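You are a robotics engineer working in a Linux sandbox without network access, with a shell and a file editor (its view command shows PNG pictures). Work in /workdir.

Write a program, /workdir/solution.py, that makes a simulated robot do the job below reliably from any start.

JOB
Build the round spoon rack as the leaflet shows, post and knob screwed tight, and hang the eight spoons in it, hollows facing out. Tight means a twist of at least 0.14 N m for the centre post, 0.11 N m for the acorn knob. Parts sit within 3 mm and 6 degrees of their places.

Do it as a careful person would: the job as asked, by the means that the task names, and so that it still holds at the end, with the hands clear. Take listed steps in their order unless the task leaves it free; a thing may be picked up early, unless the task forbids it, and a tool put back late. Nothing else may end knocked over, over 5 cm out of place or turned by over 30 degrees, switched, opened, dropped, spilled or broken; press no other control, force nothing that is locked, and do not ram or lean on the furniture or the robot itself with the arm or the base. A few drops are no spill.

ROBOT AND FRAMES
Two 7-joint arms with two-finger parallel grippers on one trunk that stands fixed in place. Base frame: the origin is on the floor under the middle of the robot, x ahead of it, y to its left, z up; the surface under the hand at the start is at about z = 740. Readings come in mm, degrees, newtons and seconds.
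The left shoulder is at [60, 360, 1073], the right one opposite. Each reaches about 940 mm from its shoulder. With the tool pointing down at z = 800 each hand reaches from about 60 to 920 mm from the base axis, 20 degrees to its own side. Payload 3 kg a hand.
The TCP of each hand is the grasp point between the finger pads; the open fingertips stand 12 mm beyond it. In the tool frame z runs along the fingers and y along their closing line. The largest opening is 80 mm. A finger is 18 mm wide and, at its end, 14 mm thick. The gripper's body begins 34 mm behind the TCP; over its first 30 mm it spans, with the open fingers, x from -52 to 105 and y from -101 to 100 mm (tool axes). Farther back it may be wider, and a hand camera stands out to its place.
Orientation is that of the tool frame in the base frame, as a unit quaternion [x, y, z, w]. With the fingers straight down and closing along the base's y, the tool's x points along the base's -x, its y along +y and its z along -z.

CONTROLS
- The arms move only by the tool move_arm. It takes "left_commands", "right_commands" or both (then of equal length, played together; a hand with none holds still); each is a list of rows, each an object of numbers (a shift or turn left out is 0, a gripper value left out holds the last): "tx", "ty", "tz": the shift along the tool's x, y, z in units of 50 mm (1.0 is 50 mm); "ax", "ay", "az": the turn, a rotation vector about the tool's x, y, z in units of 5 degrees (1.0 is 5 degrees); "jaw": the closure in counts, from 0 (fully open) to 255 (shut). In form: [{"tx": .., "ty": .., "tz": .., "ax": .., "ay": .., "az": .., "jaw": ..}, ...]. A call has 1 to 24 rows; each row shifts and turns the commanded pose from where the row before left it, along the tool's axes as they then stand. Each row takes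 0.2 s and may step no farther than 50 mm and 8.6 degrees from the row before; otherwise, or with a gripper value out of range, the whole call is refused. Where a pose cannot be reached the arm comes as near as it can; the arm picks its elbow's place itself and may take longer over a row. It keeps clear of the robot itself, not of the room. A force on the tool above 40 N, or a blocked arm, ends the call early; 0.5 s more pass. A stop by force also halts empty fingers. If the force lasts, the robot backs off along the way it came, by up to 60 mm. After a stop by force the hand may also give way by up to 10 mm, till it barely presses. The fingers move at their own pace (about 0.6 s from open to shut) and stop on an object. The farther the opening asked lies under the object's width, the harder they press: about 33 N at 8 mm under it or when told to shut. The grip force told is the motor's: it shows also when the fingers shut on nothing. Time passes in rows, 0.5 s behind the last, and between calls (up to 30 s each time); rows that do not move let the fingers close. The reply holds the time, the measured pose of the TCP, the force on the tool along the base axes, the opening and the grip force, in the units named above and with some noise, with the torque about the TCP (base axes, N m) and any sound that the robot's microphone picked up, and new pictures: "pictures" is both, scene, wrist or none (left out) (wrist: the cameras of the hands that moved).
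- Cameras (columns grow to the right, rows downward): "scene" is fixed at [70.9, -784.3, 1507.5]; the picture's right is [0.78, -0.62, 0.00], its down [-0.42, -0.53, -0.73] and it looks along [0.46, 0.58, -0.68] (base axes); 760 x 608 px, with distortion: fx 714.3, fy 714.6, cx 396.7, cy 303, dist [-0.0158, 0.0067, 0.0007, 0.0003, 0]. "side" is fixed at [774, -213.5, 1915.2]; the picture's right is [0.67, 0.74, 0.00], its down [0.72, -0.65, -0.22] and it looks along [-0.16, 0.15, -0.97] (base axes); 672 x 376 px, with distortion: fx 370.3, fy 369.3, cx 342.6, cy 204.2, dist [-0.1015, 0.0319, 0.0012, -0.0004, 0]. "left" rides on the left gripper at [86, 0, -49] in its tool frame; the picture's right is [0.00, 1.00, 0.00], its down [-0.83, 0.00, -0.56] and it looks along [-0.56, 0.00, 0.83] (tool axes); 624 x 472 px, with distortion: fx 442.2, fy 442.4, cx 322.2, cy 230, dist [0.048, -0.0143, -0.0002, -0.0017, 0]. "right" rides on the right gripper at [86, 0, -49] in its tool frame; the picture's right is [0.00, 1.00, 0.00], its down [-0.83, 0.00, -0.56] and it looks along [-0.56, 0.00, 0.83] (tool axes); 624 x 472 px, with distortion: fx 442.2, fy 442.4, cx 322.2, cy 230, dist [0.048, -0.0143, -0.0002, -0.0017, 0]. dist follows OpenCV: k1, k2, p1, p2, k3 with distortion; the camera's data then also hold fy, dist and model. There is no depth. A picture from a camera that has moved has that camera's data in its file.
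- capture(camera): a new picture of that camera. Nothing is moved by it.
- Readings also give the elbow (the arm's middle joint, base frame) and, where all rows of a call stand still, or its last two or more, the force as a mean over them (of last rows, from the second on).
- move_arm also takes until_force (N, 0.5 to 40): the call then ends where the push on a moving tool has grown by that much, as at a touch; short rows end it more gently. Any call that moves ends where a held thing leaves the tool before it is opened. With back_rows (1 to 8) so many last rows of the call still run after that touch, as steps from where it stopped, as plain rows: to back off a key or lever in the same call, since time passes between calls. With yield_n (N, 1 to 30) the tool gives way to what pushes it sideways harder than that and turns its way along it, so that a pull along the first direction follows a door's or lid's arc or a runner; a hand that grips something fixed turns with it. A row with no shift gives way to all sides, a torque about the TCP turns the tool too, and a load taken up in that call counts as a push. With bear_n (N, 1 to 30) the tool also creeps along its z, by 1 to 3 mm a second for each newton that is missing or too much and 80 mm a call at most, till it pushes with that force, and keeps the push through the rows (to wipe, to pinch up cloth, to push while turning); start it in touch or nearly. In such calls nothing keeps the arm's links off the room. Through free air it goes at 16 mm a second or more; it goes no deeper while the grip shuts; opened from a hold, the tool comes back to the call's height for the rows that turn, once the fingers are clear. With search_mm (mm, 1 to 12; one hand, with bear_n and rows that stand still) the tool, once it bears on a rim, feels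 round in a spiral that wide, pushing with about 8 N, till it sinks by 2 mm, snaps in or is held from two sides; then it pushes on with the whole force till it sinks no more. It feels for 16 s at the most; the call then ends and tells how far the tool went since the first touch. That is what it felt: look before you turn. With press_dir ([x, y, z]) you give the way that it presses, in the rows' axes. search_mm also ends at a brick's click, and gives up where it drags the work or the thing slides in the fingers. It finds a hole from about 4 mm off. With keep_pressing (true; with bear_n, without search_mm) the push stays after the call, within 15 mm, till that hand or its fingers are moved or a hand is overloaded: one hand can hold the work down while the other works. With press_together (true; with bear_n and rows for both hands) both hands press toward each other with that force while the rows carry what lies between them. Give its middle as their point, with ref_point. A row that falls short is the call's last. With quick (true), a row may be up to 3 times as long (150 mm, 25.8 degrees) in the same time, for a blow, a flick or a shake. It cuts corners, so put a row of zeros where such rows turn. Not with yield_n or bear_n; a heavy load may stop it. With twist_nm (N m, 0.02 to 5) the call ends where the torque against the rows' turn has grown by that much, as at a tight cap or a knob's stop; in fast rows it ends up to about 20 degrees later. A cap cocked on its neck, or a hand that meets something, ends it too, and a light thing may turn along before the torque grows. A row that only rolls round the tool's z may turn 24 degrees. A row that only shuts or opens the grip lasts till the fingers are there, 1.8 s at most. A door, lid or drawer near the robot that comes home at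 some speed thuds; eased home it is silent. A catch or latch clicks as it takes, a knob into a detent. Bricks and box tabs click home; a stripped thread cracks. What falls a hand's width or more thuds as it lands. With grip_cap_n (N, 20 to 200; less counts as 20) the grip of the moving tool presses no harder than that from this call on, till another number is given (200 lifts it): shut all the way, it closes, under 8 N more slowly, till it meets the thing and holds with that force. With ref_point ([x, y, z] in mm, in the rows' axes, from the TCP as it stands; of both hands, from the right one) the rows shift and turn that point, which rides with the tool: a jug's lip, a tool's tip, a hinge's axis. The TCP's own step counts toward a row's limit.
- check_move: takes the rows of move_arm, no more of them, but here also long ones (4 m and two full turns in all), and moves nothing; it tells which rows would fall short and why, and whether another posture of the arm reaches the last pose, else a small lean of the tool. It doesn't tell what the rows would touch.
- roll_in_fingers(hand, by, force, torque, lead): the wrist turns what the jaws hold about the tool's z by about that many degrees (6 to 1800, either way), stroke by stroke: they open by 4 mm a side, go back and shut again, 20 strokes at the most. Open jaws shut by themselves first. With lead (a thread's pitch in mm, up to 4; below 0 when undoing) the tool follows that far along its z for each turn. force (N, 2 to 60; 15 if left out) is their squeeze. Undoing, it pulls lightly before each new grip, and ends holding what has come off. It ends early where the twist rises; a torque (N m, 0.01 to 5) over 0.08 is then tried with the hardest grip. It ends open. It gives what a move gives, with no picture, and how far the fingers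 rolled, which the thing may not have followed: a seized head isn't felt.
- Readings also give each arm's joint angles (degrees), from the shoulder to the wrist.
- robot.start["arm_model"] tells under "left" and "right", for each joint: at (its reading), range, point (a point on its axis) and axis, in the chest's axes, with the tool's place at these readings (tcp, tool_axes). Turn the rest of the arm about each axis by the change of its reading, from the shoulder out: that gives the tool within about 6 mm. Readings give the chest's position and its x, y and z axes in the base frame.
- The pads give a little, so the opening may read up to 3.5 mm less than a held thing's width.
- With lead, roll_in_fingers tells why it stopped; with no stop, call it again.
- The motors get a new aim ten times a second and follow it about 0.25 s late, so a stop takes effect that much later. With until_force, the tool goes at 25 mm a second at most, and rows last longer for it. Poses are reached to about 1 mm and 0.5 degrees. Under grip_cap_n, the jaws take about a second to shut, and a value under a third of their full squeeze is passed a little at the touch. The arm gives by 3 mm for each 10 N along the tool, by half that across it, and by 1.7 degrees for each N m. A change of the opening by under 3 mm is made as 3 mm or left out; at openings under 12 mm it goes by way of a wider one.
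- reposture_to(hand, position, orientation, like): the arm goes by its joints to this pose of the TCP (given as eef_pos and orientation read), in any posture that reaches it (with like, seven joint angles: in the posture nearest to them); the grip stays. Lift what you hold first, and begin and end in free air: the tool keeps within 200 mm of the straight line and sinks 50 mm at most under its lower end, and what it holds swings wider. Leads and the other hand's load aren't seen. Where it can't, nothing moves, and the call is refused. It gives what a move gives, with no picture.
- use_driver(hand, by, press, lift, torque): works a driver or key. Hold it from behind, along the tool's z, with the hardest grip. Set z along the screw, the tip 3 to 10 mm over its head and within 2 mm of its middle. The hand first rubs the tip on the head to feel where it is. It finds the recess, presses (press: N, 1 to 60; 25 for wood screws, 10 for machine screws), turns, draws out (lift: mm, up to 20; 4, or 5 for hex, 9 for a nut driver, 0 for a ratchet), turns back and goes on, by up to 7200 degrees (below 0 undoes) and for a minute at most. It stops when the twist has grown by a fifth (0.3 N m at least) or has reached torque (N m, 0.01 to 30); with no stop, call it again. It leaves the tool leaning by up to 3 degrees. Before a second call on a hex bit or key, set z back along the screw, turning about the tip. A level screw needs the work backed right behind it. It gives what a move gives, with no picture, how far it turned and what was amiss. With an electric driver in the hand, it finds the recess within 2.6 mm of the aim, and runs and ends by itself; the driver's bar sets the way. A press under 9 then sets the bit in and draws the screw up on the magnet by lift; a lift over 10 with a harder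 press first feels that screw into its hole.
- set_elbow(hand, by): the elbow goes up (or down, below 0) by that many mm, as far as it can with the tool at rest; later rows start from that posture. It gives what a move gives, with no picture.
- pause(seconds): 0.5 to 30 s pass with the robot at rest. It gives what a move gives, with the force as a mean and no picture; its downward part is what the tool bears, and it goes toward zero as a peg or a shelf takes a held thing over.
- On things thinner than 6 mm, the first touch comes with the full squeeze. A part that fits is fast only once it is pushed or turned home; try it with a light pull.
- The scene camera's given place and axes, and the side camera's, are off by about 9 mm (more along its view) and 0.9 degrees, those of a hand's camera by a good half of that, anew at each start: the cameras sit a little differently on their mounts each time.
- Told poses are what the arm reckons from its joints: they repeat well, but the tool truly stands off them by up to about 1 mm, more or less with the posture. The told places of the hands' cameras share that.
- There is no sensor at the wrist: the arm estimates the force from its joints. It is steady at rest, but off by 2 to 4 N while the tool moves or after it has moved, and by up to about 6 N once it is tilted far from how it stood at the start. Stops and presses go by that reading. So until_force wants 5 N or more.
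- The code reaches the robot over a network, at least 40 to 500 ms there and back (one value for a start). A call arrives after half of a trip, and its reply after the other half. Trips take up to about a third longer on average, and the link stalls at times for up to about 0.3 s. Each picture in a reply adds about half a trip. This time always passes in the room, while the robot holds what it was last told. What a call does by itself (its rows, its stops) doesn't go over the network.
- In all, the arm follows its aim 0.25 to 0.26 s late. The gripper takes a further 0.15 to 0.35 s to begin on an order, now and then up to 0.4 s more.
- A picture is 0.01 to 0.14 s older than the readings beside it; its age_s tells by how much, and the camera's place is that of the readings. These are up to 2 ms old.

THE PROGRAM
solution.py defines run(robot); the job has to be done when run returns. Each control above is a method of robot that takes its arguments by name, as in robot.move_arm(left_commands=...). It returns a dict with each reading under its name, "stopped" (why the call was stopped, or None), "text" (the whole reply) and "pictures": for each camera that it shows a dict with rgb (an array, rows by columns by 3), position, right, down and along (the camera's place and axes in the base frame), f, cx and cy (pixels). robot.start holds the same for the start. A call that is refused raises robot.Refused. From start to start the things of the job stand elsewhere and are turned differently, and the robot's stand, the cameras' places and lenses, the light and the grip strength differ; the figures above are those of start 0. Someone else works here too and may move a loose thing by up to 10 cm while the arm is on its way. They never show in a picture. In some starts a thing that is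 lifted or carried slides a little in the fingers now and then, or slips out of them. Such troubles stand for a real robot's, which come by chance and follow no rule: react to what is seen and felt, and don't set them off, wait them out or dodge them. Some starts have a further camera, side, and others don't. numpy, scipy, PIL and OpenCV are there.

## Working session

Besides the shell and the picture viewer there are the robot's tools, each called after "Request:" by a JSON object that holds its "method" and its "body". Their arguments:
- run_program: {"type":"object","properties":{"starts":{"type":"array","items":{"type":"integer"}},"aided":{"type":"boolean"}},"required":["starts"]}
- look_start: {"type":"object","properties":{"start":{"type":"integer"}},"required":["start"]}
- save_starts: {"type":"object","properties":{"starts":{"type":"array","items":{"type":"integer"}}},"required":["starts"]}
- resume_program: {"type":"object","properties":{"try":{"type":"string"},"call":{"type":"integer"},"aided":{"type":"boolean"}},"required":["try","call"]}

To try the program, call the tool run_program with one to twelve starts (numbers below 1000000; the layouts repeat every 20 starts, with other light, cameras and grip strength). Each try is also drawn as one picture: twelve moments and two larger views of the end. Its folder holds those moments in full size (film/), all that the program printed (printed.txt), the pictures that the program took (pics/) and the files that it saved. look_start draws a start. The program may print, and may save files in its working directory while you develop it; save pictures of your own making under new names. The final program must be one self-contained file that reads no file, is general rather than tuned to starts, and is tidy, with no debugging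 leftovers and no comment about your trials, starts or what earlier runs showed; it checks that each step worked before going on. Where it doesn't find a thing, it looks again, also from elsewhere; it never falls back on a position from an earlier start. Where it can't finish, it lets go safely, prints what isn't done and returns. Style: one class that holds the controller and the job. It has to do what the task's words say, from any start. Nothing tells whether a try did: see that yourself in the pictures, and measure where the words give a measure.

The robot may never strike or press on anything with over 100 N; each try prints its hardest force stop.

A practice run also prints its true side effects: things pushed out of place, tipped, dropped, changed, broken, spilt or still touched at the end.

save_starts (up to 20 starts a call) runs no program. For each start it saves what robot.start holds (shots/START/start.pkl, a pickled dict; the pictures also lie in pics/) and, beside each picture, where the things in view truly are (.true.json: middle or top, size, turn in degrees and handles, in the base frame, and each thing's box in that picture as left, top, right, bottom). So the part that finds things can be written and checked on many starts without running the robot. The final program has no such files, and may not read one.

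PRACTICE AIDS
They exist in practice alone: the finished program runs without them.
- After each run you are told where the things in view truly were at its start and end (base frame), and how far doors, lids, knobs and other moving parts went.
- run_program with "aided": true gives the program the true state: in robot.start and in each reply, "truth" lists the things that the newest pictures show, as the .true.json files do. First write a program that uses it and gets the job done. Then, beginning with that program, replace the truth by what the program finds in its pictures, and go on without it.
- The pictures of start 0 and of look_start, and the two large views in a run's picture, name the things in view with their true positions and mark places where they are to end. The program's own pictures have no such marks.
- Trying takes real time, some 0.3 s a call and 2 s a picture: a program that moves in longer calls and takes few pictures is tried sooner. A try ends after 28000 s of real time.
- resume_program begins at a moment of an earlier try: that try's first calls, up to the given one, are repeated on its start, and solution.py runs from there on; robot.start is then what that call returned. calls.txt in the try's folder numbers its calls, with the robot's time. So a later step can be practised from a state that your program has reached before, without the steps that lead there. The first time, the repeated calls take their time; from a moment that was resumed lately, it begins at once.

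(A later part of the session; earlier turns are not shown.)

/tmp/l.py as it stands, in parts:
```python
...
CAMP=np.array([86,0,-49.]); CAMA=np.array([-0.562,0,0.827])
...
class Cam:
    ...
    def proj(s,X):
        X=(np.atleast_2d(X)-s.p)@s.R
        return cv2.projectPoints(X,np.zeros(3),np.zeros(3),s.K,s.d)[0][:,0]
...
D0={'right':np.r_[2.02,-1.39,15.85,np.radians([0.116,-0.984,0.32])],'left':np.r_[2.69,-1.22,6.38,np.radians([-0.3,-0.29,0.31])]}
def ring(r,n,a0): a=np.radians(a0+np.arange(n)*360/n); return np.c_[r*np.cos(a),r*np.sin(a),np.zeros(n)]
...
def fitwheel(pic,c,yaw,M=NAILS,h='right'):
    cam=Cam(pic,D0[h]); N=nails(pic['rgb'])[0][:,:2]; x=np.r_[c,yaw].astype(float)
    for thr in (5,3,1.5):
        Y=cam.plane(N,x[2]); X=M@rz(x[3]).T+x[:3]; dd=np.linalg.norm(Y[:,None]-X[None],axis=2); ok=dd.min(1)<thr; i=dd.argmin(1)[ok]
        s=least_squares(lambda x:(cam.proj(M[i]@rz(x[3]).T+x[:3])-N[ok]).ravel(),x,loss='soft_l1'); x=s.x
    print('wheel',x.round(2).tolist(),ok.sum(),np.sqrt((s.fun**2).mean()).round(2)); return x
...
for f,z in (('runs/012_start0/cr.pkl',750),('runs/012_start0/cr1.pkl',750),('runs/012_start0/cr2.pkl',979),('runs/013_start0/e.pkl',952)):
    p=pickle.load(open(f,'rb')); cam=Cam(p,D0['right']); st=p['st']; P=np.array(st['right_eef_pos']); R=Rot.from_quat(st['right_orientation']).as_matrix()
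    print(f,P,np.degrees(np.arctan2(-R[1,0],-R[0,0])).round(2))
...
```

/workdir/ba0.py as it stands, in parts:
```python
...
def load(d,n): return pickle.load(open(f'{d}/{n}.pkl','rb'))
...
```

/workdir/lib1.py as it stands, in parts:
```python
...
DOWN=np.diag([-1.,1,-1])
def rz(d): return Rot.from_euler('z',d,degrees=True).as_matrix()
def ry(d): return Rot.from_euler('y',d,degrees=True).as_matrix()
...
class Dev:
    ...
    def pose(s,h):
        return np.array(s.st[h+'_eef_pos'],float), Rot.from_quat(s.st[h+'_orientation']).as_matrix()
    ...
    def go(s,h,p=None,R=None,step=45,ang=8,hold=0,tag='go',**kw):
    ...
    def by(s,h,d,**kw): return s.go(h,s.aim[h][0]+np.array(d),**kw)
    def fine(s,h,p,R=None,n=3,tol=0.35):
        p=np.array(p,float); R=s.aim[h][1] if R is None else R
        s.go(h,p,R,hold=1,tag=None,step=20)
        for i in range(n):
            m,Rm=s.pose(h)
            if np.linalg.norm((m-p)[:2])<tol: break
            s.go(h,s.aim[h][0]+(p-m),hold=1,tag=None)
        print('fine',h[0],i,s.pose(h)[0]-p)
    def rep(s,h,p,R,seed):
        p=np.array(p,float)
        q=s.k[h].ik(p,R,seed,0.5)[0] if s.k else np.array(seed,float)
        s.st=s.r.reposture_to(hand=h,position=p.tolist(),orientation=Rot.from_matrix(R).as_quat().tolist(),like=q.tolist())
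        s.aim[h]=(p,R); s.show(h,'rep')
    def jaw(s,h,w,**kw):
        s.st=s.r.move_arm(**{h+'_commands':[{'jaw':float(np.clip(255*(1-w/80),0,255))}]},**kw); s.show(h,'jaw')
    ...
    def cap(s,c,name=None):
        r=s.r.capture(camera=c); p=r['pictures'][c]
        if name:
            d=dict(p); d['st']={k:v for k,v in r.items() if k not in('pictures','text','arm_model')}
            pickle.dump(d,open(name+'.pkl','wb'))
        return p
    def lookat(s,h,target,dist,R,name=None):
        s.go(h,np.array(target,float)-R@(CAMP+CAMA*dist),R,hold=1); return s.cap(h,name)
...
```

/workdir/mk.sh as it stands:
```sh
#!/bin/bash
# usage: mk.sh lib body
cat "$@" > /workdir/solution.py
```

View /workdir/v/a.png

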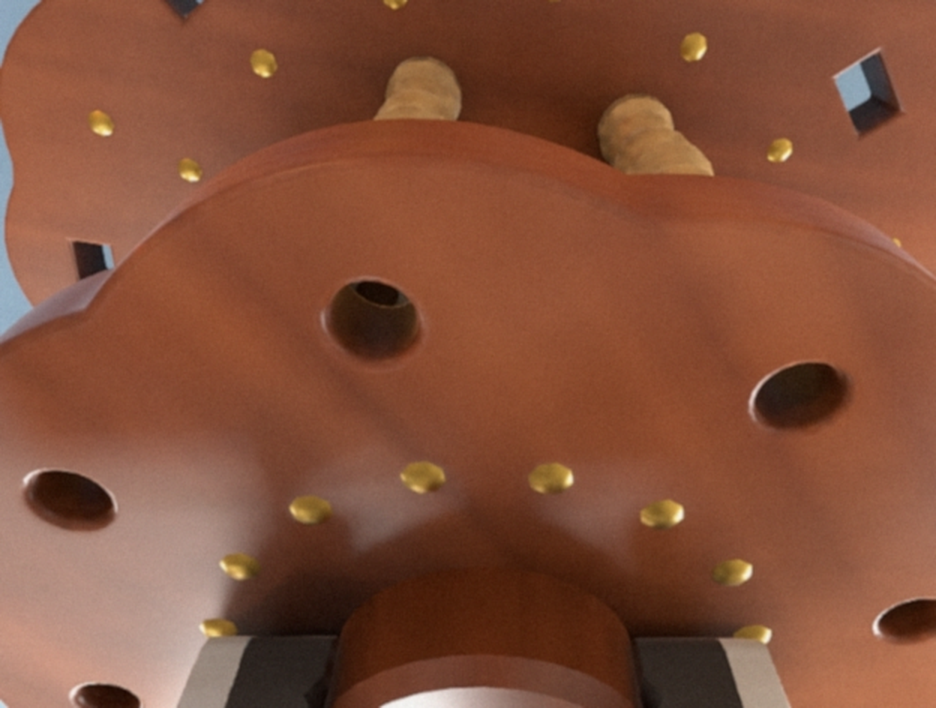

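```bash
cd /workdir; python3 - <<'E'
import re
s=open('/tmp/l.py').read()
s=s.replace("st=p['st']; P=np.array(st['right_eef_pos']); R=Rot.from_quat(st['right_orientation']).as_matrix()","""Rc=np.array([p['right'],p['down'],p['along']]).T; Ct=np.array([[0,1,0],[-.827,0,-.562],[-.562,0,.827]]).T; R=Rc@Ct.T; P=np.array(p['position'])-R@CAMP; print(p['st'])""")
s+='''
p=pickle.load(open('runs/013_start0/e.pkl','rb')); print(fitwheel(p,[691.6,-93.9,877],-113.9))
'''
open('/tmp/l.py','w').write(s)
E
python3 /tmp/l.py
```

```text
{'stopped': None, 'taken': ''}
runs/012_start0/cr.pkl [ 552.9 -561.7  840.9] -19.99
[342. 155. 147.] 32.0 15.4
[302. 157. 145.] 31.9 15.5
[379. 168. 129.] 32.0 15.6
[266. 172. 137.] 32.0 15.4
[406. 192. 110.] 32.0 15.4
[242. 197. 123.] 32.1 15.5
[418. 221.  94.] 31.9 15.3
[233. 227. 110.] 32.0 15.5
[415. 251.  87.] 32.0 15.3
[239. 256.  89.] 32.0 15.5
[400. 276.  80.] 32.0 15.5
[256. 280.  71.] 32.1 15.5
[375. 295.  70.] 32.1 15.5
[282. 297.  65.] 32.0 15.3
[345. 305.  68.] 32.1 15.5
[313. 305.  65.] 32.0 15.4
{'stopped': None, 'taken': ''}
runs/012_start0/cr1.pkl [ 562.5 -564.6  763. ] -20.01
[356. 312. 412.] 31.3 14.2
[272. 314. 425.] 31.1 14.8
[431. 333. 357.] 31.6 13.6
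[203. 338. 434.] 31.1 15.3
[481. 370. 340.] 32.1 13.4
[160. 376. 339.] 31.2 16.0
[497. 413. 323.] 32.3 13.4
[149. 418. 255.] 31.3 16.2
{'stopped': None, 'taken': ''}
runs/012_start0/cr2.pkl [690.7 -93.6 991.8] -14.34
[355. 312. 375.] 31.5 20.3
[272. 314. 451.] 31.3 20.5
[429. 333. 367.] 31.6 20.0
[203. 338. 409.] 31.1 20.8
[480. 369. 296.] 32.0 20.3
[160. 377. 343.] 31.2 21.8
[497. 412. 267.] 32.1 20.3
[149. 418. 248.] 31.3 22.0
{'stopped': None, 'taken': ''}
runs/013_start0/e.pkl [691.6 -94.1 964.5] -14.32
[282. 317. 450.] 30.7 18.0
[366. 318. 378.] 31.0 16.9
[208. 340. 424.] 30.7 19.4
[439. 342. 372.] 31.2 15.9
[160. 377. 361.] 31.1 20.5
[486. 380. 300.] 32.0 15.2
[146. 418. 273.] 31.6 21.0
[500. 421. 171.] 32.7 15.9
wheel [691.54, -93.67, 876.53, -114.34] 5 0.15
[ 691.5  -93.7  876.5 -114.3]
```

```bash
cd /workdir; cat lib1.py lib2.py > /tmp/l.py; cat >> /tmp/l.py <<'E'
from PIL import Image
ims=[]
for f,z in (('runs/012_start0/cr2.pkl',979),('runs/013_start0/e.pkl',953)):
    p=pickle.load(open(f,'rb')); cam=Cam(p,D0['right'])
    im=cv2.resize(np.clip(255*(p['rgb']/255.)**0.6,0,255).astype(np.uint8),None,fx=2,fy=2,interpolation=cv2.INTER_CUBIC)
    for zz,col in ((z,(0,255,0)),(z-10,(0,255,255)),(877,(255,0,255))):
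        for c in ring(50,8,22.5-114.1)+[691.6,-93.9,zz]:
            uv=cam.proj(c+ring(3.8 if zz>900 else 6.5,24,0))
            if np.abs(uv).max()<2000: cv2.polylines(im,[((uv*2+.5)*16).astype(np.int32)],True,col,1,cv2.LINE_AA,4)
    ims.append(im[:700])
Image.fromarray(np.vstack(ims)).save('v/a.png')
E
python3 /tmp/l.py
```

```text
(no output)
```

View /workdir/v/a.png

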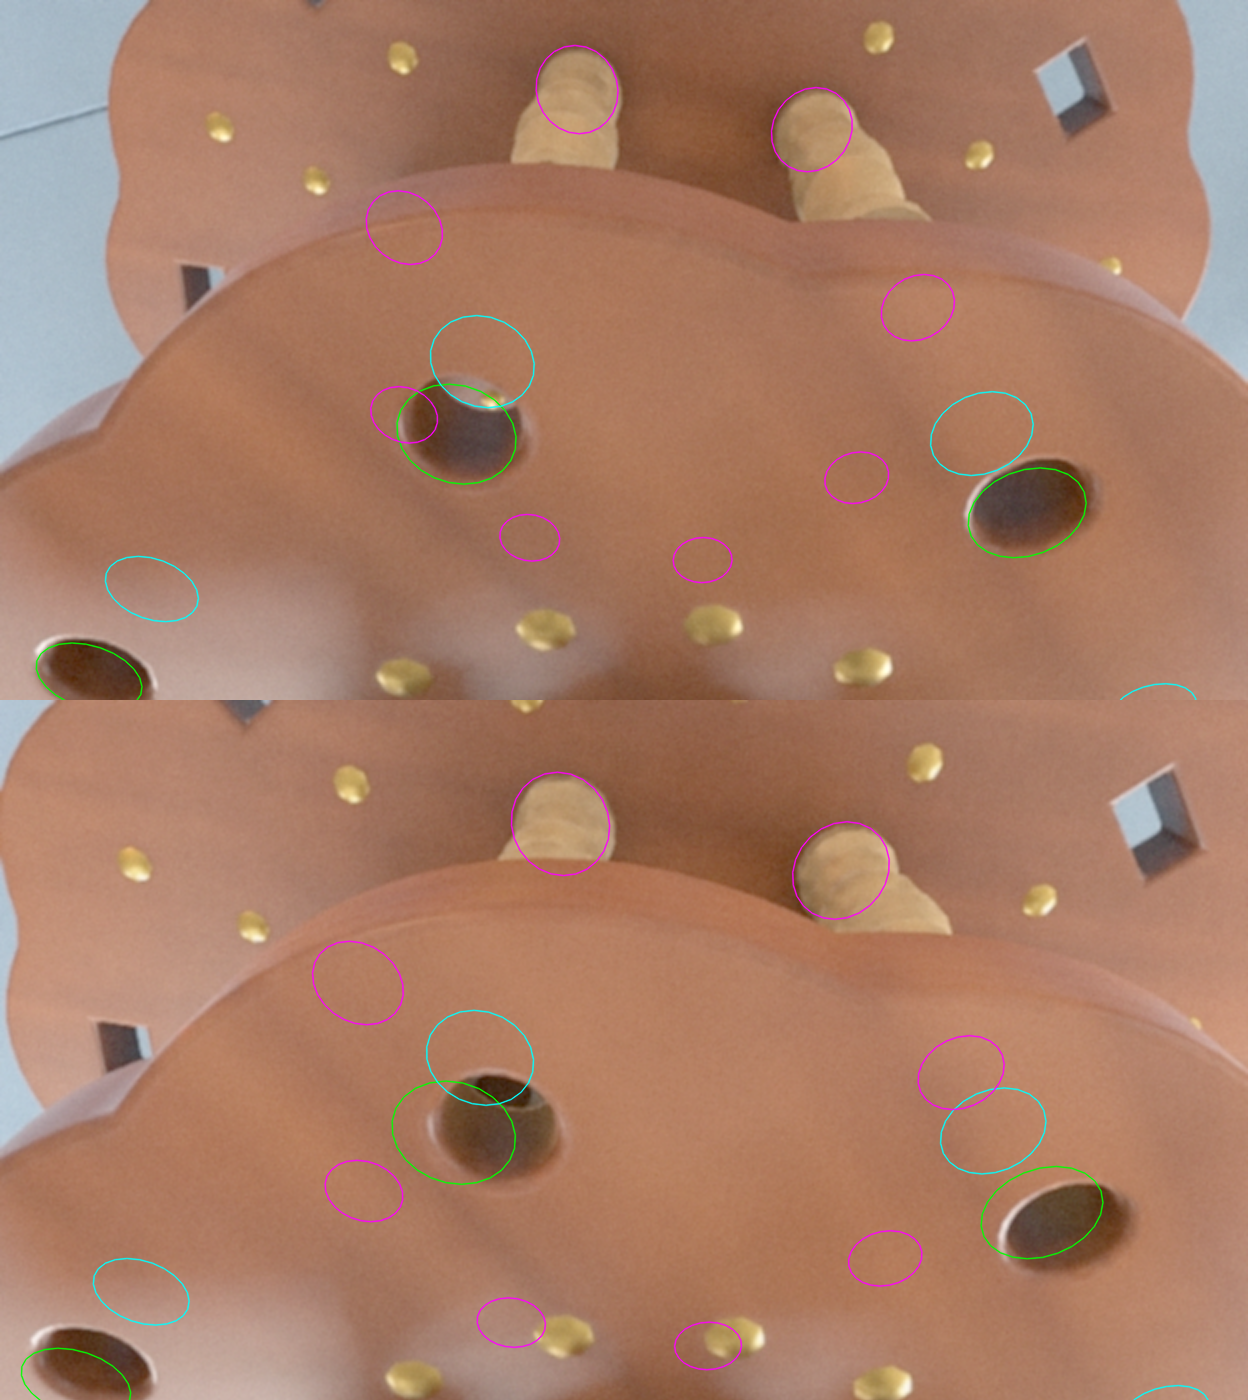

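```bash
cd /workdir; tail -22 runs/012_start0/calls.txt; cat > e8.py <<'E'
def run(robot):
    d=Dev(robot); L,R='left','right'
    x=np.array([691.56,-93.87,877.0,-113.9])
    t=x[:3]+rz(43.6)@[50,0,0]; d.go(R,[t[0],t[1],1000],DOWN,tag=None); d.jaw(R,0); d.go(R,[t[0],t[1],966],tag=None)
    for i in range(12):
        r=d.by(R,[0,0,-2],hold=1,tag=None); print(d.aim[R][0][2].round(1),r['right_eef_pos'],r['right_contact_force'],r['stopped'] or '',r.get('sound') or '')
        if r['right_contact_force'][2]>26: break
    d.go(R,[t[0],t[1],1050],tag=None); d.jaw(R,55); d.go(R,[650,-95,1050],tag=None); x=fitwheel(d.cap(R,'ring'),x[:3],x[3])
    d.go(R,[563,-565,1050],rz(-20)@DOWN,tag=None); d.lookat(R,[563,-565,750],170,rz(-20)@DOWN)
    c=fitwheel(d.cap(R,'cr'),[563,-565,750],16,ring(32,16,0))
    d.go(R,[c[0],c[1],800],tag=None); d.fine(R,[c[0],c[1],763.5]); d.jaw(R,0); d.cap(R,'cr1'); print(d.pose(R)[0],d.st['right_width'])
    d.by(R,[0,0,280],tag=None); turn=(x[3]-c[3]+22.5)%45-22.5
    d.go(R,[x[0],x[1],1043],rz(-20+turn)@DOWN,tag=None); d.fine(R,[x[0],x[1],965+23.5+4]); d.cap(R,'cr2')
    d.by(R,[0,0,-20],until_force=10)
    for i in range(14):
        r=d.by(R,[0,0,-2],hold=1,tag=None); print(d.aim[R][0][2].round(1),r['right_eef_pos'],r['right_contact_force'],r['right_wrist_torque'],r['right_width'],r['stopped'] or '',r.get('sound') or '')
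        if r['right_contact_force'][2]>28 or r['stopped']: break
    d.cap(R,'e')
E
./mk.sh lib1.py lib2.py e8.py
```

```text
248 423.6 s move_arm
249 425.1 s move_arm
250 426.3 s move_arm
251 429.2 s reposture_to
252 429.3 s capture
253 429.6 s capture
254 432.5 s move_arm
255 433.7 s move_arm
256 435.6 s move_arm
257 435.7 s capture
258 435.9 s capture
259 436.8 s move_arm
260 438.1 s move_arm
261 439.8 s move_arm
262 439.9 s capture
263 442.1 s move_arm
264 445.1 s move_arm
265 446.5 s move_arm
266 447.5 s move_arm
267 448.6 s move_arm
268 449.6 s move_arm
269 449.7 s capture
```

Request:
{"method": "resume_program", "body": {"try": "runs/012_start0", "call": 251}}

```text
start 0: the program ran to its end; ended at 484 s after 48 calls; force stops 1, the hardest at 40 N; side effects: rack crown is still touched; picture: runs/014_start0/film.png
truly, at the start (base frame, mm): spoon rack foot middle [692.0, -95.0, 819.0], turned 74.0 degrees; large spoon wheel middle [703.0, -312.0, 753.0], turned -96.0 degrees; small crown wheel middle [563.0, -565.0, 751.0], turned 16.0 degrees; boxwood spindle middle [498.0, -210.0, 784.0], turned -99.0 degrees; boxwood spindle middle [491.0, -252.0, 784.0], turned -99.0 degrees; boxwood spindle middle [484.0, -293.0, 784.0], turned -99.0 degrees; boxwood spindle middle [478.0, -335.0, 784.0], turned -99.0 degrees; boxwood spindle middle [541.0, -218.0, 784.0], turned -99.0 degrees; boxwood spindle middle [535.0, -259.0, 784.0], turned -99.0 degrees; boxwood spindle middle [528.0, -300.0, 784.0], turned -99.0 degrees; boxwood spindle middle [521.0, -342.0, 784.0], turned -99.0 degrees; boxwood spoon middle [529.0, 280.0, 756.0], turned -81.0 degrees; boxwood spoon middle [538.0, 223.0, 756.0], turned -81.0 degrees; boxwood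 spoon middle [547.0, 165.0, 756.0], turned -81.0 degrees; boxwood spoon middle [555.0, 108.0, 756.0], turned -81.0 degrees; boxwood spoon middle [853.0, 296.0, 756.0], turned -127.0 degrees
truly, at the end (base frame, mm): spoon rack foot middle [692.0, -95.0, 819.0], turned 55.0 degrees; large spoon wheel middle [692.0, -95.0, 878.0], turned -114.0 degrees; small crown wheel middle [692.0, -95.0, 951.0], turned 20.0 degrees; boxwood spindle middle [726.0, -131.0, 905.0], turned 43.0 degrees; boxwood spindle middle [741.0, -96.0, 906.0], turned 88.0 degrees; boxwood spindle middle [728.0, -60.0, 906.0], turned 113.0 degrees; boxwood spindle middle [693.0, -45.0, 906.0], turned -161.0 degrees; boxwood spindle middle [642.0, -93.0, 905.0], turned -92.0 degrees; boxwood spindle middle [656.0, -128.0, 904.0], turned -47.0 degrees; boxwood spindle middle [657.0, -59.0, 905.0], turned -136.0 degrees; boxwood spindle middle [690.0, -144.0, 905.0], turned -2.0 degrees; boxwood spoon middle [529.0, 280.0, 756.0], turned -81.0 degrees; boxwood spoon middle [538.0, 223.0, 756.0], turned -81.0 degrees; boxwood spoon middle [547.0, 165.0, 756.0], turned -81.0 degrees; boxwood spoon middle [555.0, 108.0, 756.0], turned -81.0 degrees; boxwood spoon middle [853.0, 296.0, 756.0], turned -127.0 degrees
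jaw r [727.  -59.9 999.3] e [-0.8 -0.5 -0.7] 0.4 F [-1.2, 1.6, -0.5] T [-0.02, -0.18, 0.09] w 0.0 26.0 q [18 37  8 75 -5 68 27] t 431.7
964.0 [727.8, -59.5, 963.3] [-1.8, 3.3, 2.4]  
962.0 [727.9, -59.5, 961.2] [-2.7, 2.6, 2.9]  
960.0 [727.4, -59.5, 959.2] [-1.1, 3.0, 1.4]  
958.0 [727.7, -59.2, 957.1] [-1.1, 2.5, 0.5]  
956.0 [727.7, -59.1, 957.0] [-0.4, 2.3, 2.1]  
954.0 [727.8, -59.1, 956.6] [-1.0, 2.2, 6.2]  
952.0 [728.5, -58.6, 956.7] [-2.0, 1.2, 8.6]  
950.0 [729.0, -58.6, 956.6] [-1.7, 1.5, 11.3]  
948.0 [728.9, -58.3, 956.2] [-1.2, 1.3, 14.0]  
946.0 [728.8, -58.5, 955.1] [-0.1, 1.5, 16.0]  
944.0 [729.0, -58.7, 955.0] [-1.3, 1.8, 18.2]  
942.0 [728.9, -58.6, 954.9] [-1.0, 0.9, 21.7]  
jaw r [ 727.4  -60.5 1049.5] e [-0.4 -1.1 -0.5] 0.4 F [-2.4, 0.8, 0.0] T [0.16, -0.32, 0.16] w 55.2 0.1 q [18 36  8 70 -5 74 27] t 447.6
wheel [691.5, -93.66, 876.83, -114.01] 31 0.29
go r [ 551.9 -560.5  839. ] e [-2.1  1.2 -2.6] 0.3 F [-0.8, 1.6, 2.0] T [-0.04, -0.12, 0.09] w 55.2 0.0 q [-11  20 -11 131   8  29  -8] t 455.1
wheel [563.36, -564.53, 750.15, 15.42] 16 0.14
fine r 1 [-0.2 -0.3 -0.3]
jaw r [ 563.3 -564.5  763. ] e [-0.1  0.  -0.5] 0.1 F [-0.8, 2.2, 1.4] T [-0.05, -0.05, 0.07] w 35.0 32.5 q [-13  32  -8 126  11  22 -10] t 460.6 stops so far: 1, the hardest at 40 N
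[ 563.3 -564.5  763. ] 35.0
fine r 1 [-0.  -0.3 -0.1]
go r [691.7 -94.  972.8] e [ 1.3 -0.4  1.1] 0.4 F [-1.9, 1.5, 1.5] T [0.18, -0.21, 0.05] w 35.0 33.1 q [17 30  7 92 -4 59 39] t 469.9 stops so far: 1, the hardest at 40 N
969.7 [691.8, -94.0, 970.6] [-2.7, 2.2, 1.7] [0.02, -0.26, 0.19] 35.0  
967.7 [691.7, -94.0, 968.1] [-2.5, 3.9, 0.6] [-0.15, -0.16, 0.25] 35.0  
965.7 [691.7, -93.8, 966.7] [-1.4, 3.8, 0.3] [-0.22, -0.09, 0.23] 35.0  
963.7 [692.0, -94.1, 965.9] [-1.2, 4.1, 3.5] [-0.39, 0.04, 0.27] 35.0  
961.7 [692.1, -94.2, 965.7] [-2.1, 4.0, 6.2] [-0.44, 0.01, 0.29] 35.0  
959.7 [691.6, -94.1, 964.6] [-0.8, 2.8, 8.6] [-0.48, 0.03, 0.25] 34.9  
957.7 [691.9, -94.3, 963.5] [-3.0, 2.1, 11.6] [-0.42, 0.14, 0.29] 34.9  
955.7 [691.8, -94.2, 963.3] [-1.6, 1.4, 14.6] [-0.51, 0.25, 0.29] 34.9  
953.7 [691.8, -94.2, 963.2] [-2.7, 1.1, 17.6] [-0.55, 0.25, 0.3] 34.9  
951.7 [691.8, -94.2, 963.1] [-3.9, 0.6, 21.1] [-0.59, 0.29, 0.29] 34.9  
949.7 [691.8, -94.2, 963.0] [-4.0, 0.5, 22.9] [-0.64, 0.33, 0.27] 34.9  
947.7 [691.8, -94.1, 963.0] [-5.1, 0.0, 26.2] [-0.69, 0.33, 0.28] 34.9  
945.7 [691.9, -94.1, 962.9] [-6.3, -0.6, 29.6] [-0.75, 0.35, 0.29] 34.9
```

```bash
cd /workdir; tail -3 runs/014_start0/calls.txt; cat > e9.py <<'E'
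def run(robot):
    d=Dev(robot); L,R='left','right'
    def pr(t):
        r=d.st; p,Rm=d.pose(R); print(t,p,Rot.from_matrix(Rm@DOWN.T).as_rotvec(degrees=True),r['right_contact_force'],r['right_wrist_torque'],r['right_width'],r['stopped'] or '',r.get('sound') or '')
    d.st=robot.move_arm(right_commands=[{'tz':-12/50},{}]); pr('up')
    for a in (1,1,-1,-1,-1,-1,1,1):
        d.st=robot.move_arm(right_commands=[{'az':a/5},{}]); pr(f'az{a}')
    d.st=robot.move_arm(right_commands=[{'tz':4/50},{}]); pr('down')
    d.st=robot.move_arm(right_commands=[{'tz':-9/50},{}]); pr('up')
    d.jaw(R,50); d.st=robot.move_arm(right_commands=[{'tz':-1}]); d.aim[R]=d.pose(R); d.cap(R,'a')
    d.lookat(R,[692,-94,945],130,rz(0)@ry(25)@DOWN); d.cap(R,'b')
    d.rep(L,[560,60,930],rz(-50)@ry(-70)@DOWN,[-44,57,66,137,88,39,-171]) if 0 else None
    d.cap('scene','c')
E
./mk.sh lib1.py lib2.py e9.py
```

```text
297 482.3 s move_arm
298 483.4 s move_arm
299 483.5 s capture
```

Request:
{"method": "resume_program", "body": {"try": "runs/014_start0", "call": 299}}

```text
start 0: the program ran to its end; ended at 501 s after 18 calls; force stops 0; side effects: none; picture: runs/015_start0/film.png
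truly, at the start (base frame, mm): spoon rack foot middle [692.0, -95.0, 819.0], turned 74.0 degrees; large spoon wheel middle [703.0, -312.0, 753.0], turned -96.0 degrees; small crown wheel middle [563.0, -565.0, 751.0], turned 16.0 degrees; boxwood spindle middle [498.0, -210.0, 784.0], turned -99.0 degrees; boxwood spindle middle [491.0, -252.0, 784.0], turned -99.0 degrees; boxwood spindle middle [484.0, -293.0, 784.0], turned -99.0 degrees; boxwood spindle middle [478.0, -335.0, 784.0], turned -99.0 degrees; boxwood spindle middle [541.0, -218.0, 784.0], turned -99.0 degrees; boxwood spindle middle [535.0, -259.0, 784.0], turned -99.0 degrees; boxwood spindle middle [528.0, -300.0, 784.0], turned -99.0 degrees; boxwood spindle middle [521.0, -342.0, 784.0], turned -99.0 degrees; boxwood spoon middle [529.0, 280.0, 756.0], turned -81.0 degrees; boxwood spoon middle [538.0, 223.0, 756.0], turned -81.0 degrees; boxwood spoon middle [547.0, 165.0, 756.0], turned -81.0 degrees; boxwood spoon middle [555.0, 108.0, 756.0], turned -81.0 degrees; boxwood spoon middle [853.0, 296.0, 756.0], turned -127.0 degrees
truly, at the end (base frame, mm): spoon rack foot middle [692.0, -95.0, 819.0], turned 55.0 degrees; large spoon wheel middle [692.0, -94.0, 878.0], turned -114.0 degrees; small crown wheel middle [691.0, -94.0, 954.0], turned 21.0 degrees; boxwood spindle middle [727.0, -130.0, 905.0], turned 43.0 degrees; boxwood spindle middle [742.0, -95.0, 905.0], turned 88.0 degrees; boxwood spindle middle [729.0, -59.0, 905.0], turned 113.0 degrees; boxwood spindle middle [694.0, -44.0, 905.0], turned -161.0 degrees; boxwood spindle middle [643.0, -93.0, 905.0], turned -92.0 degrees; boxwood spindle middle [657.0, -128.0, 905.0], turned -47.0 degrees; boxwood spindle middle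 [658.0, -58.0, 905.0], turned -135.0 degrees; boxwood spindle middle [692.0, -143.0, 905.0], turned -1.0 degrees; boxwood spoon middle [529.0, 280.0, 756.0], turned -81.0 degrees; boxwood spoon middle [538.0, 223.0, 756.0], turned -81.0 degrees; boxwood spoon middle [547.0, 165.0, 756.0], turned -81.0 degrees; boxwood spoon middle [555.0, 108.0, 756.0], turned -81.0 degrees; boxwood spoon middle [853.0, 296.0, 756.0], turned -127.0 degrees
up [690.9 -94.  970.2] [  0.1   0.1 -14.4] [-2.9, 2.1, -0.2] [0.05, 0.0, 0.19] 34.9  
az1 [691.2 -93.8 970.3] [  0.1   0.1 -15.4] [-3.3, 1.9, -0.9] [-0.16, 0.05, 0.05] 34.9  
az1 [690.9 -93.9 970.2] [  0.1   0.2 -16.4] [-3.9, 2.8, -0.7] [-0.1, 0.0, 0.13] 34.9  
az-1 [690.6 -93.8 970.1] [  0.1   0.2 -15.5] [-2.1, 1.0, 0.2] [0.14, 0.0, 0.11] 34.9  
az-1 [691.3 -93.8 970.4] [  0.1   0.2 -14.6] [-3.2, 2.4, 1.2] [0.04, -0.19, 0.08] 34.9  
az-1 [690.6 -93.6 970.2] [ -0.2  -0.1 -13.6] [-3.4, 0.5, 0.6] [0.07, -0.07, 0.08] 34.9  
az-1 [690.8 -93.7 970.2] [ -0.1   0.  -12.6] [-4.0, 1.1, 0.0] [0.1, -0.05, 0.07] 34.9  
az1 [690.6 -93.9 970. ] [  0.2  -0.1 -13.6] [-4.6, 1.7, 0.0] [0.09, -0.14, 0.03] 34.9  
az1 [691.  -93.9 970.1] [  0.3  -0.1 -14.5] [-3.1, 0.4, 0.1] [0.33, -0.15, 0.01] 34.9  
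down [690.3 -94.1 966.9] [  0.3  -0.1 -14.5] [-1.9, 1.6, 0.1] [0.14, -0.12, 0.01] 34.9  
up [690.8 -94.1 975.6] [  0.3   0.  -14.5] [-3.2, 2.6, -0.7] [-0.07, -0.05, 0.19] 34.9  
jaw r [691.3 -94.1 975.1] e [ 0.9 -0.4  9.6] 0.4 F [-0.6, 2.7, -0.3] T [-0.02, -0.1, 0.09] w 49.9 0.0 q [17 29  7 92 -4 59 40] t 497.6
go r [723.3 -93.6 995.8] e [-5.2  0.4  3.2] 3.5 F [0.2, 1.4, -1.2] T [0.01, -0.04, 0.04] w 49.9 0.0 q [ 17  65  10  25   0 111  25] t 500.4 right hand out of reach, approached as far as the arm can: row 4 (row 4: the arm is stretched; short by 6.0 mm and 4.0 degrees)
```

```bash
cd /workdir; python3 - <<'E'
import pickle,numpy as np,cv2
from PIL import Image
ims=[]
for n in 'ab':
    p=pickle.load(open(f'runs/015_start0/{n}.pkl','rb'))
    ims.append(cv2.resize(np.clip(255*(p['rgb']/255.)**0.6,0,255).astype(np.uint8),None,fx=2,fy=2,interpolation=cv2.INTER_CUBIC))
Image.fromarray(np.vstack(ims)).save('v/a.png')
E
```

```text
(no output)
```

View /workdir/v/a.png

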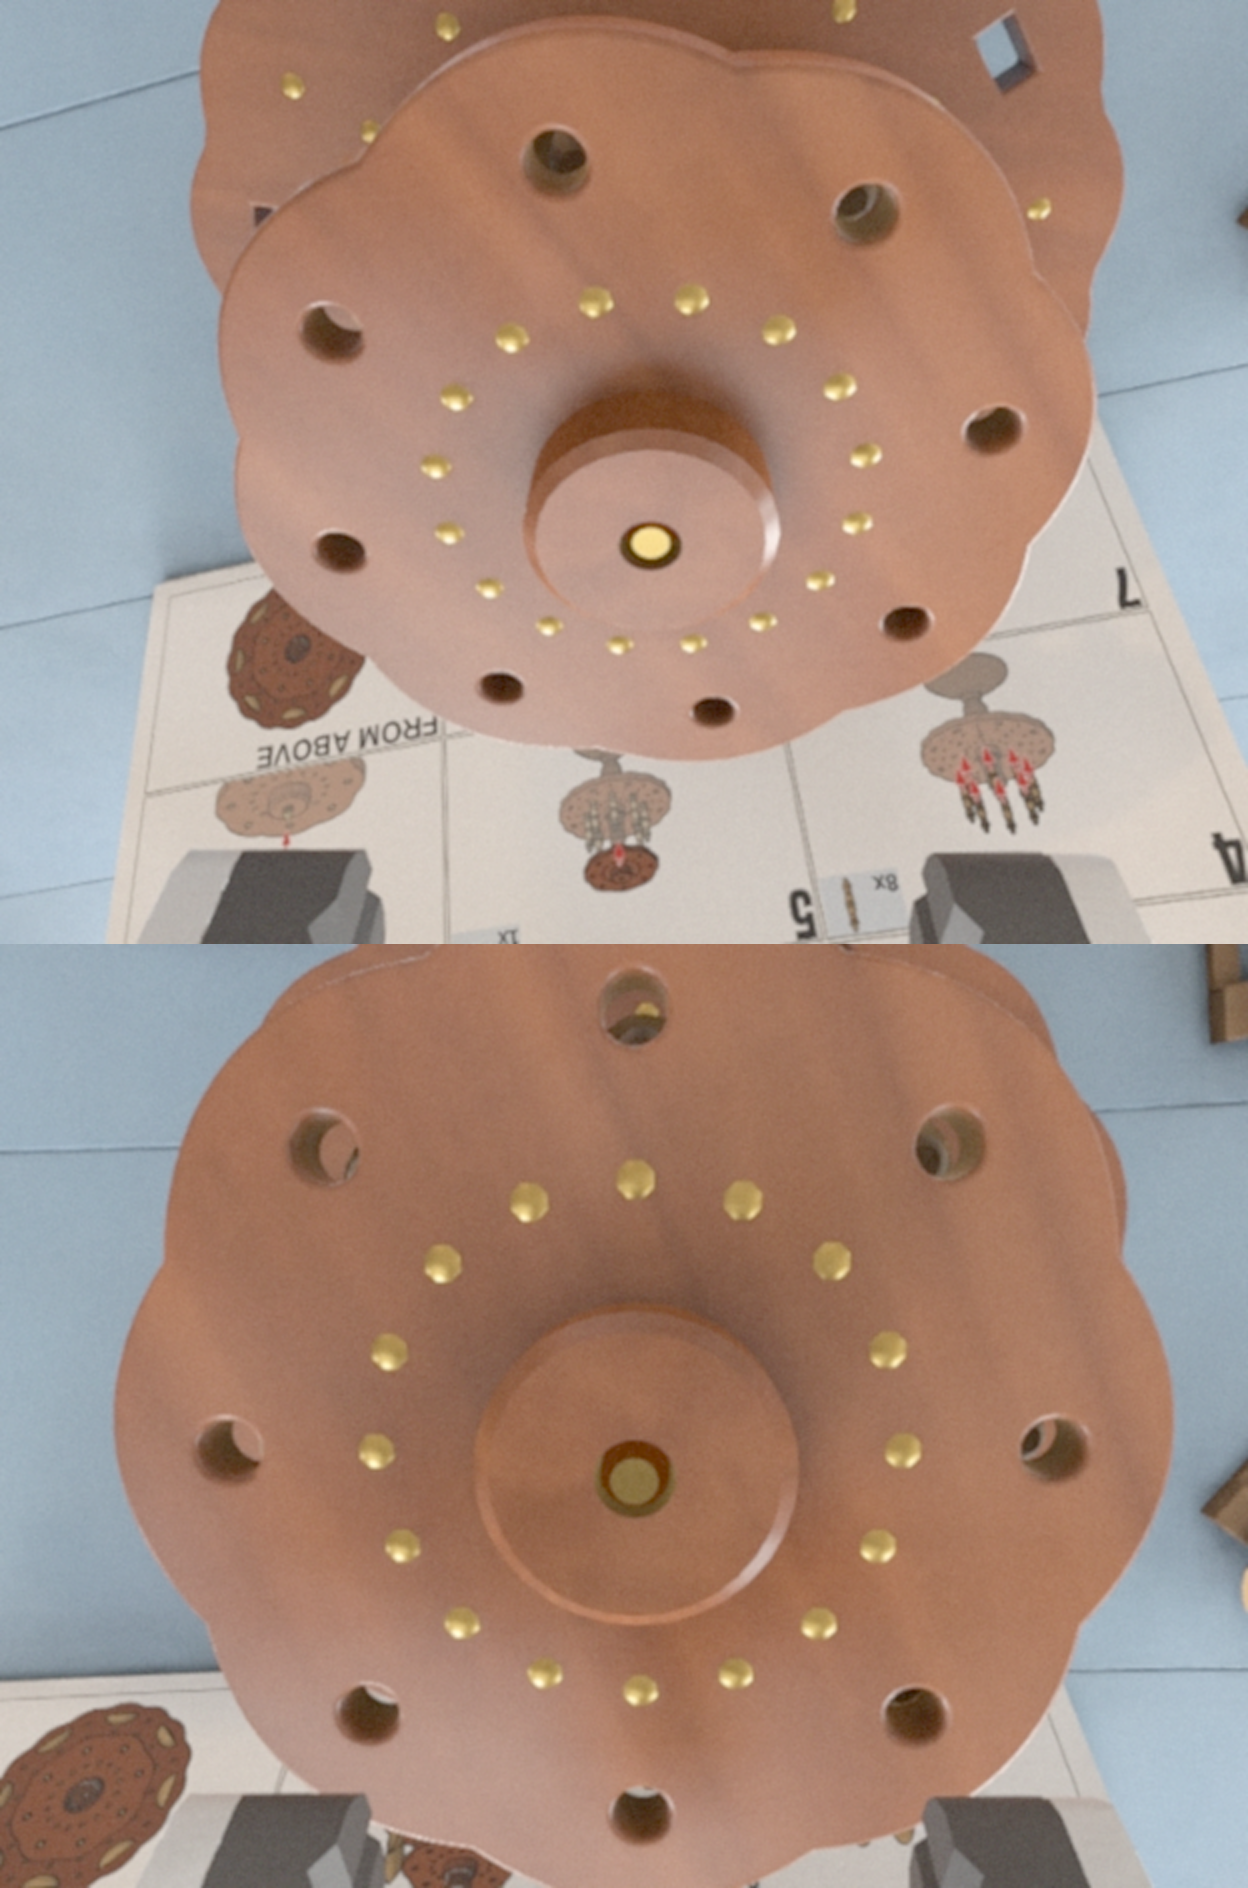

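```bash
cd /workdir; cat lib1.py lib2.py > /tmp/l.py; cat >> /tmp/l.py <<'E'
from PIL import Image
ims=[]
for f in ('runs/014_start0/ring.pkl',):
    p=pickle.load(open(f,'rb')); cam=Cam(p,D0['right']); x=fitwheel(p,[691.6,-93.9,877],-114)
    S=4
    im=cv2.resize(np.clip(255*(p['rgb']/255.)**0.7,0,255).astype(np.uint8),None,fx=S,fy=S,interpolation=cv2.INTER_CUBIC)
    for zz,r,col in ((943,2.7,(0,255,0)),(933,6.5,(0,255,255)),(877,6.5,(255,0,255))):
        for c in ring(50,8,22.5+x[3])+[x[0],x[1],zz]:
            uv=cam.proj(c+ring(r,24,0))
            if np.abs(uv).max()<2000: cv2.polylines(im,[((uv*S+(S-1)/2)*16).astype(np.int32)],True,col,1,cv2.LINE_AA,4)
    c=(cam.proj([x[0],x[1],920])[0]*S).astype(int)
    ims.append(im[max(0,c[1]-600):c[1]+500,c[0]-650:c[0]+650])
Image.fromarray(np.vstack(ims)).save('v/a.png')
E
python3 /tmp/l.py
```

```text
wheel [691.5, -93.66, 876.83, -114.01] 31 0.29
```

View /workdir/v/a.png

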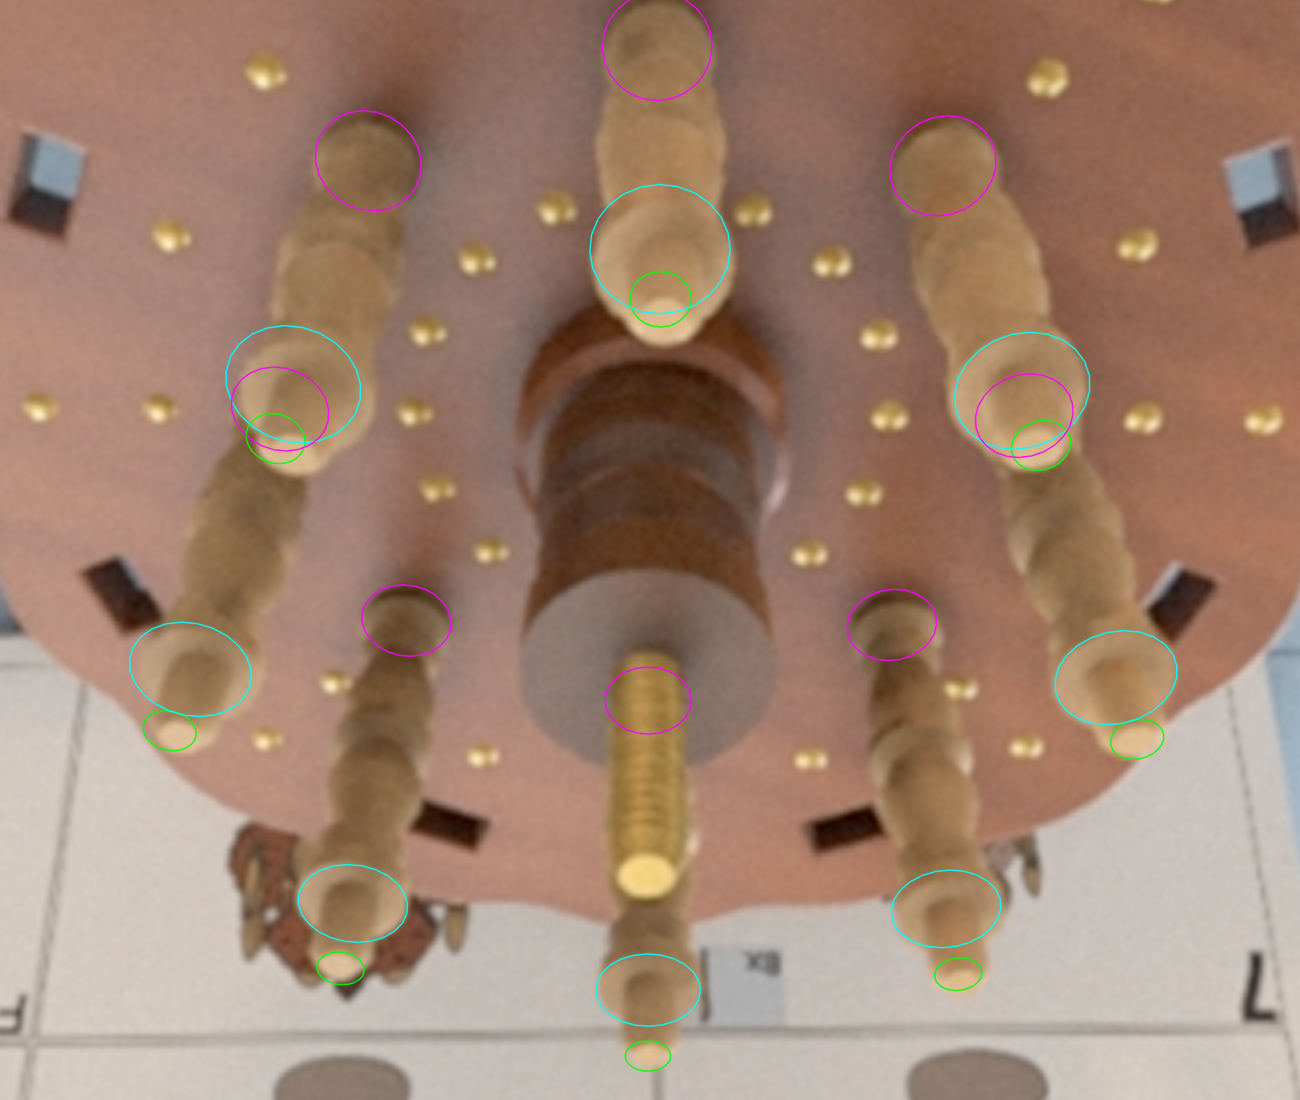

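```bash
cd /workdir; sed -n 250,275p runs/014_start0/calls.txt | grep -n capture; cat > e8.py <<'E'
def run(robot):
    d=Dev(robot); L,R='left','right'
    d.show=lambda h,t,f=d.show: f(h,t) if t in('go','rep') else None
    x=np.array([691.5,-93.7,877.0,-114.0])
    for a,yaws in ((178.5,(0,88.5)),(223.5,(43.5,133.5))):
        t=x[:3]+rz(a)@[50,0,0]
        for yaw in yaws:
            d.rep(R,[t[0],t[1],1030],rz(yaw)@DOWN,[15,25,8,100,0,55,25-yaw]); d.jaw(R,22); d.go(R,[t[0],t[1],960],tag=None); d.fine(R,[t[0],t[1],937]); d.jaw(R,0)
            d.by(R,[0,0,-6],hold=1); d.by(R,[0,0,5],hold=1); d.jaw(R,22); d.by(R,[0,0,60],tag=None)
    d.rep(R,[650,-95,1050],DOWN,[15,20,10,110,0,50,20]); d.jaw(R,55); x=fitwheel(d.cap(R,'ring'),x[:3],x[3])
    d.rep(R,[563,-565,1000],rz(-20)@DOWN,[-11,20,-11,131,8,29,-8]); d.lookat(R,[563,-565,750],170,rz(-20)@DOWN)
    c=fitwheel(d.cap(R,'cr'),[563,-565,750],16,ring(32,16,0))
    d.go(R,[c[0],c[1],780],tag=None); d.fine(R,[c[0],c[1],763.5]); d.jaw(R,0); d.cap(R,'cr1'); print(d.pose(R)[0],d.st['right_width'])
    d.by(R,[0,0,280],tag=None); turn=(x[3]-c[3]+22.5)%45-22.5
    d.go(R,[x[0],x[1],1043],rz(-20+turn)@DOWN,tag=None); d.fine(R,[x[0],x[1],965+23.5+4]); d.cap(R,'cr2')
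    d.by(R,[0,0,-20],until_force=10)
    for i in range(14):
        r=d.by(R,[0,0,-2],hold=1,tag=None); print(d.aim[R][0][2].round(1),r['right_eef_pos'],r['right_contact_force'],r['right_wrist_torque'],r['right_width'],r['stopped'] or '',r.get('sound') or '')
        if r['right_contact_force'][2]>26 or r['stopped']: break
    d.cap(R,'e')
E
./mk.sh lib1.py lib2.py e8.py; sed -n 262,273p runs/014_start0/calls.txt
```

```text
21:270 449.5 s capture
24:273 455.2 s capture
25:274 455.4 s capture
262 440.8 s move_arm
263 441.8 s move_arm
264 442.9 s move_arm
265 443.9 s move_arm
266 444.9 s move_arm
267 446.2 s move_arm
268 447.6 s move_arm
269 449.4 s move_arm
270 449.5 s capture
271 452.5 s move_arm
272 455.1 s move_arm
273 455.2 s capture
```

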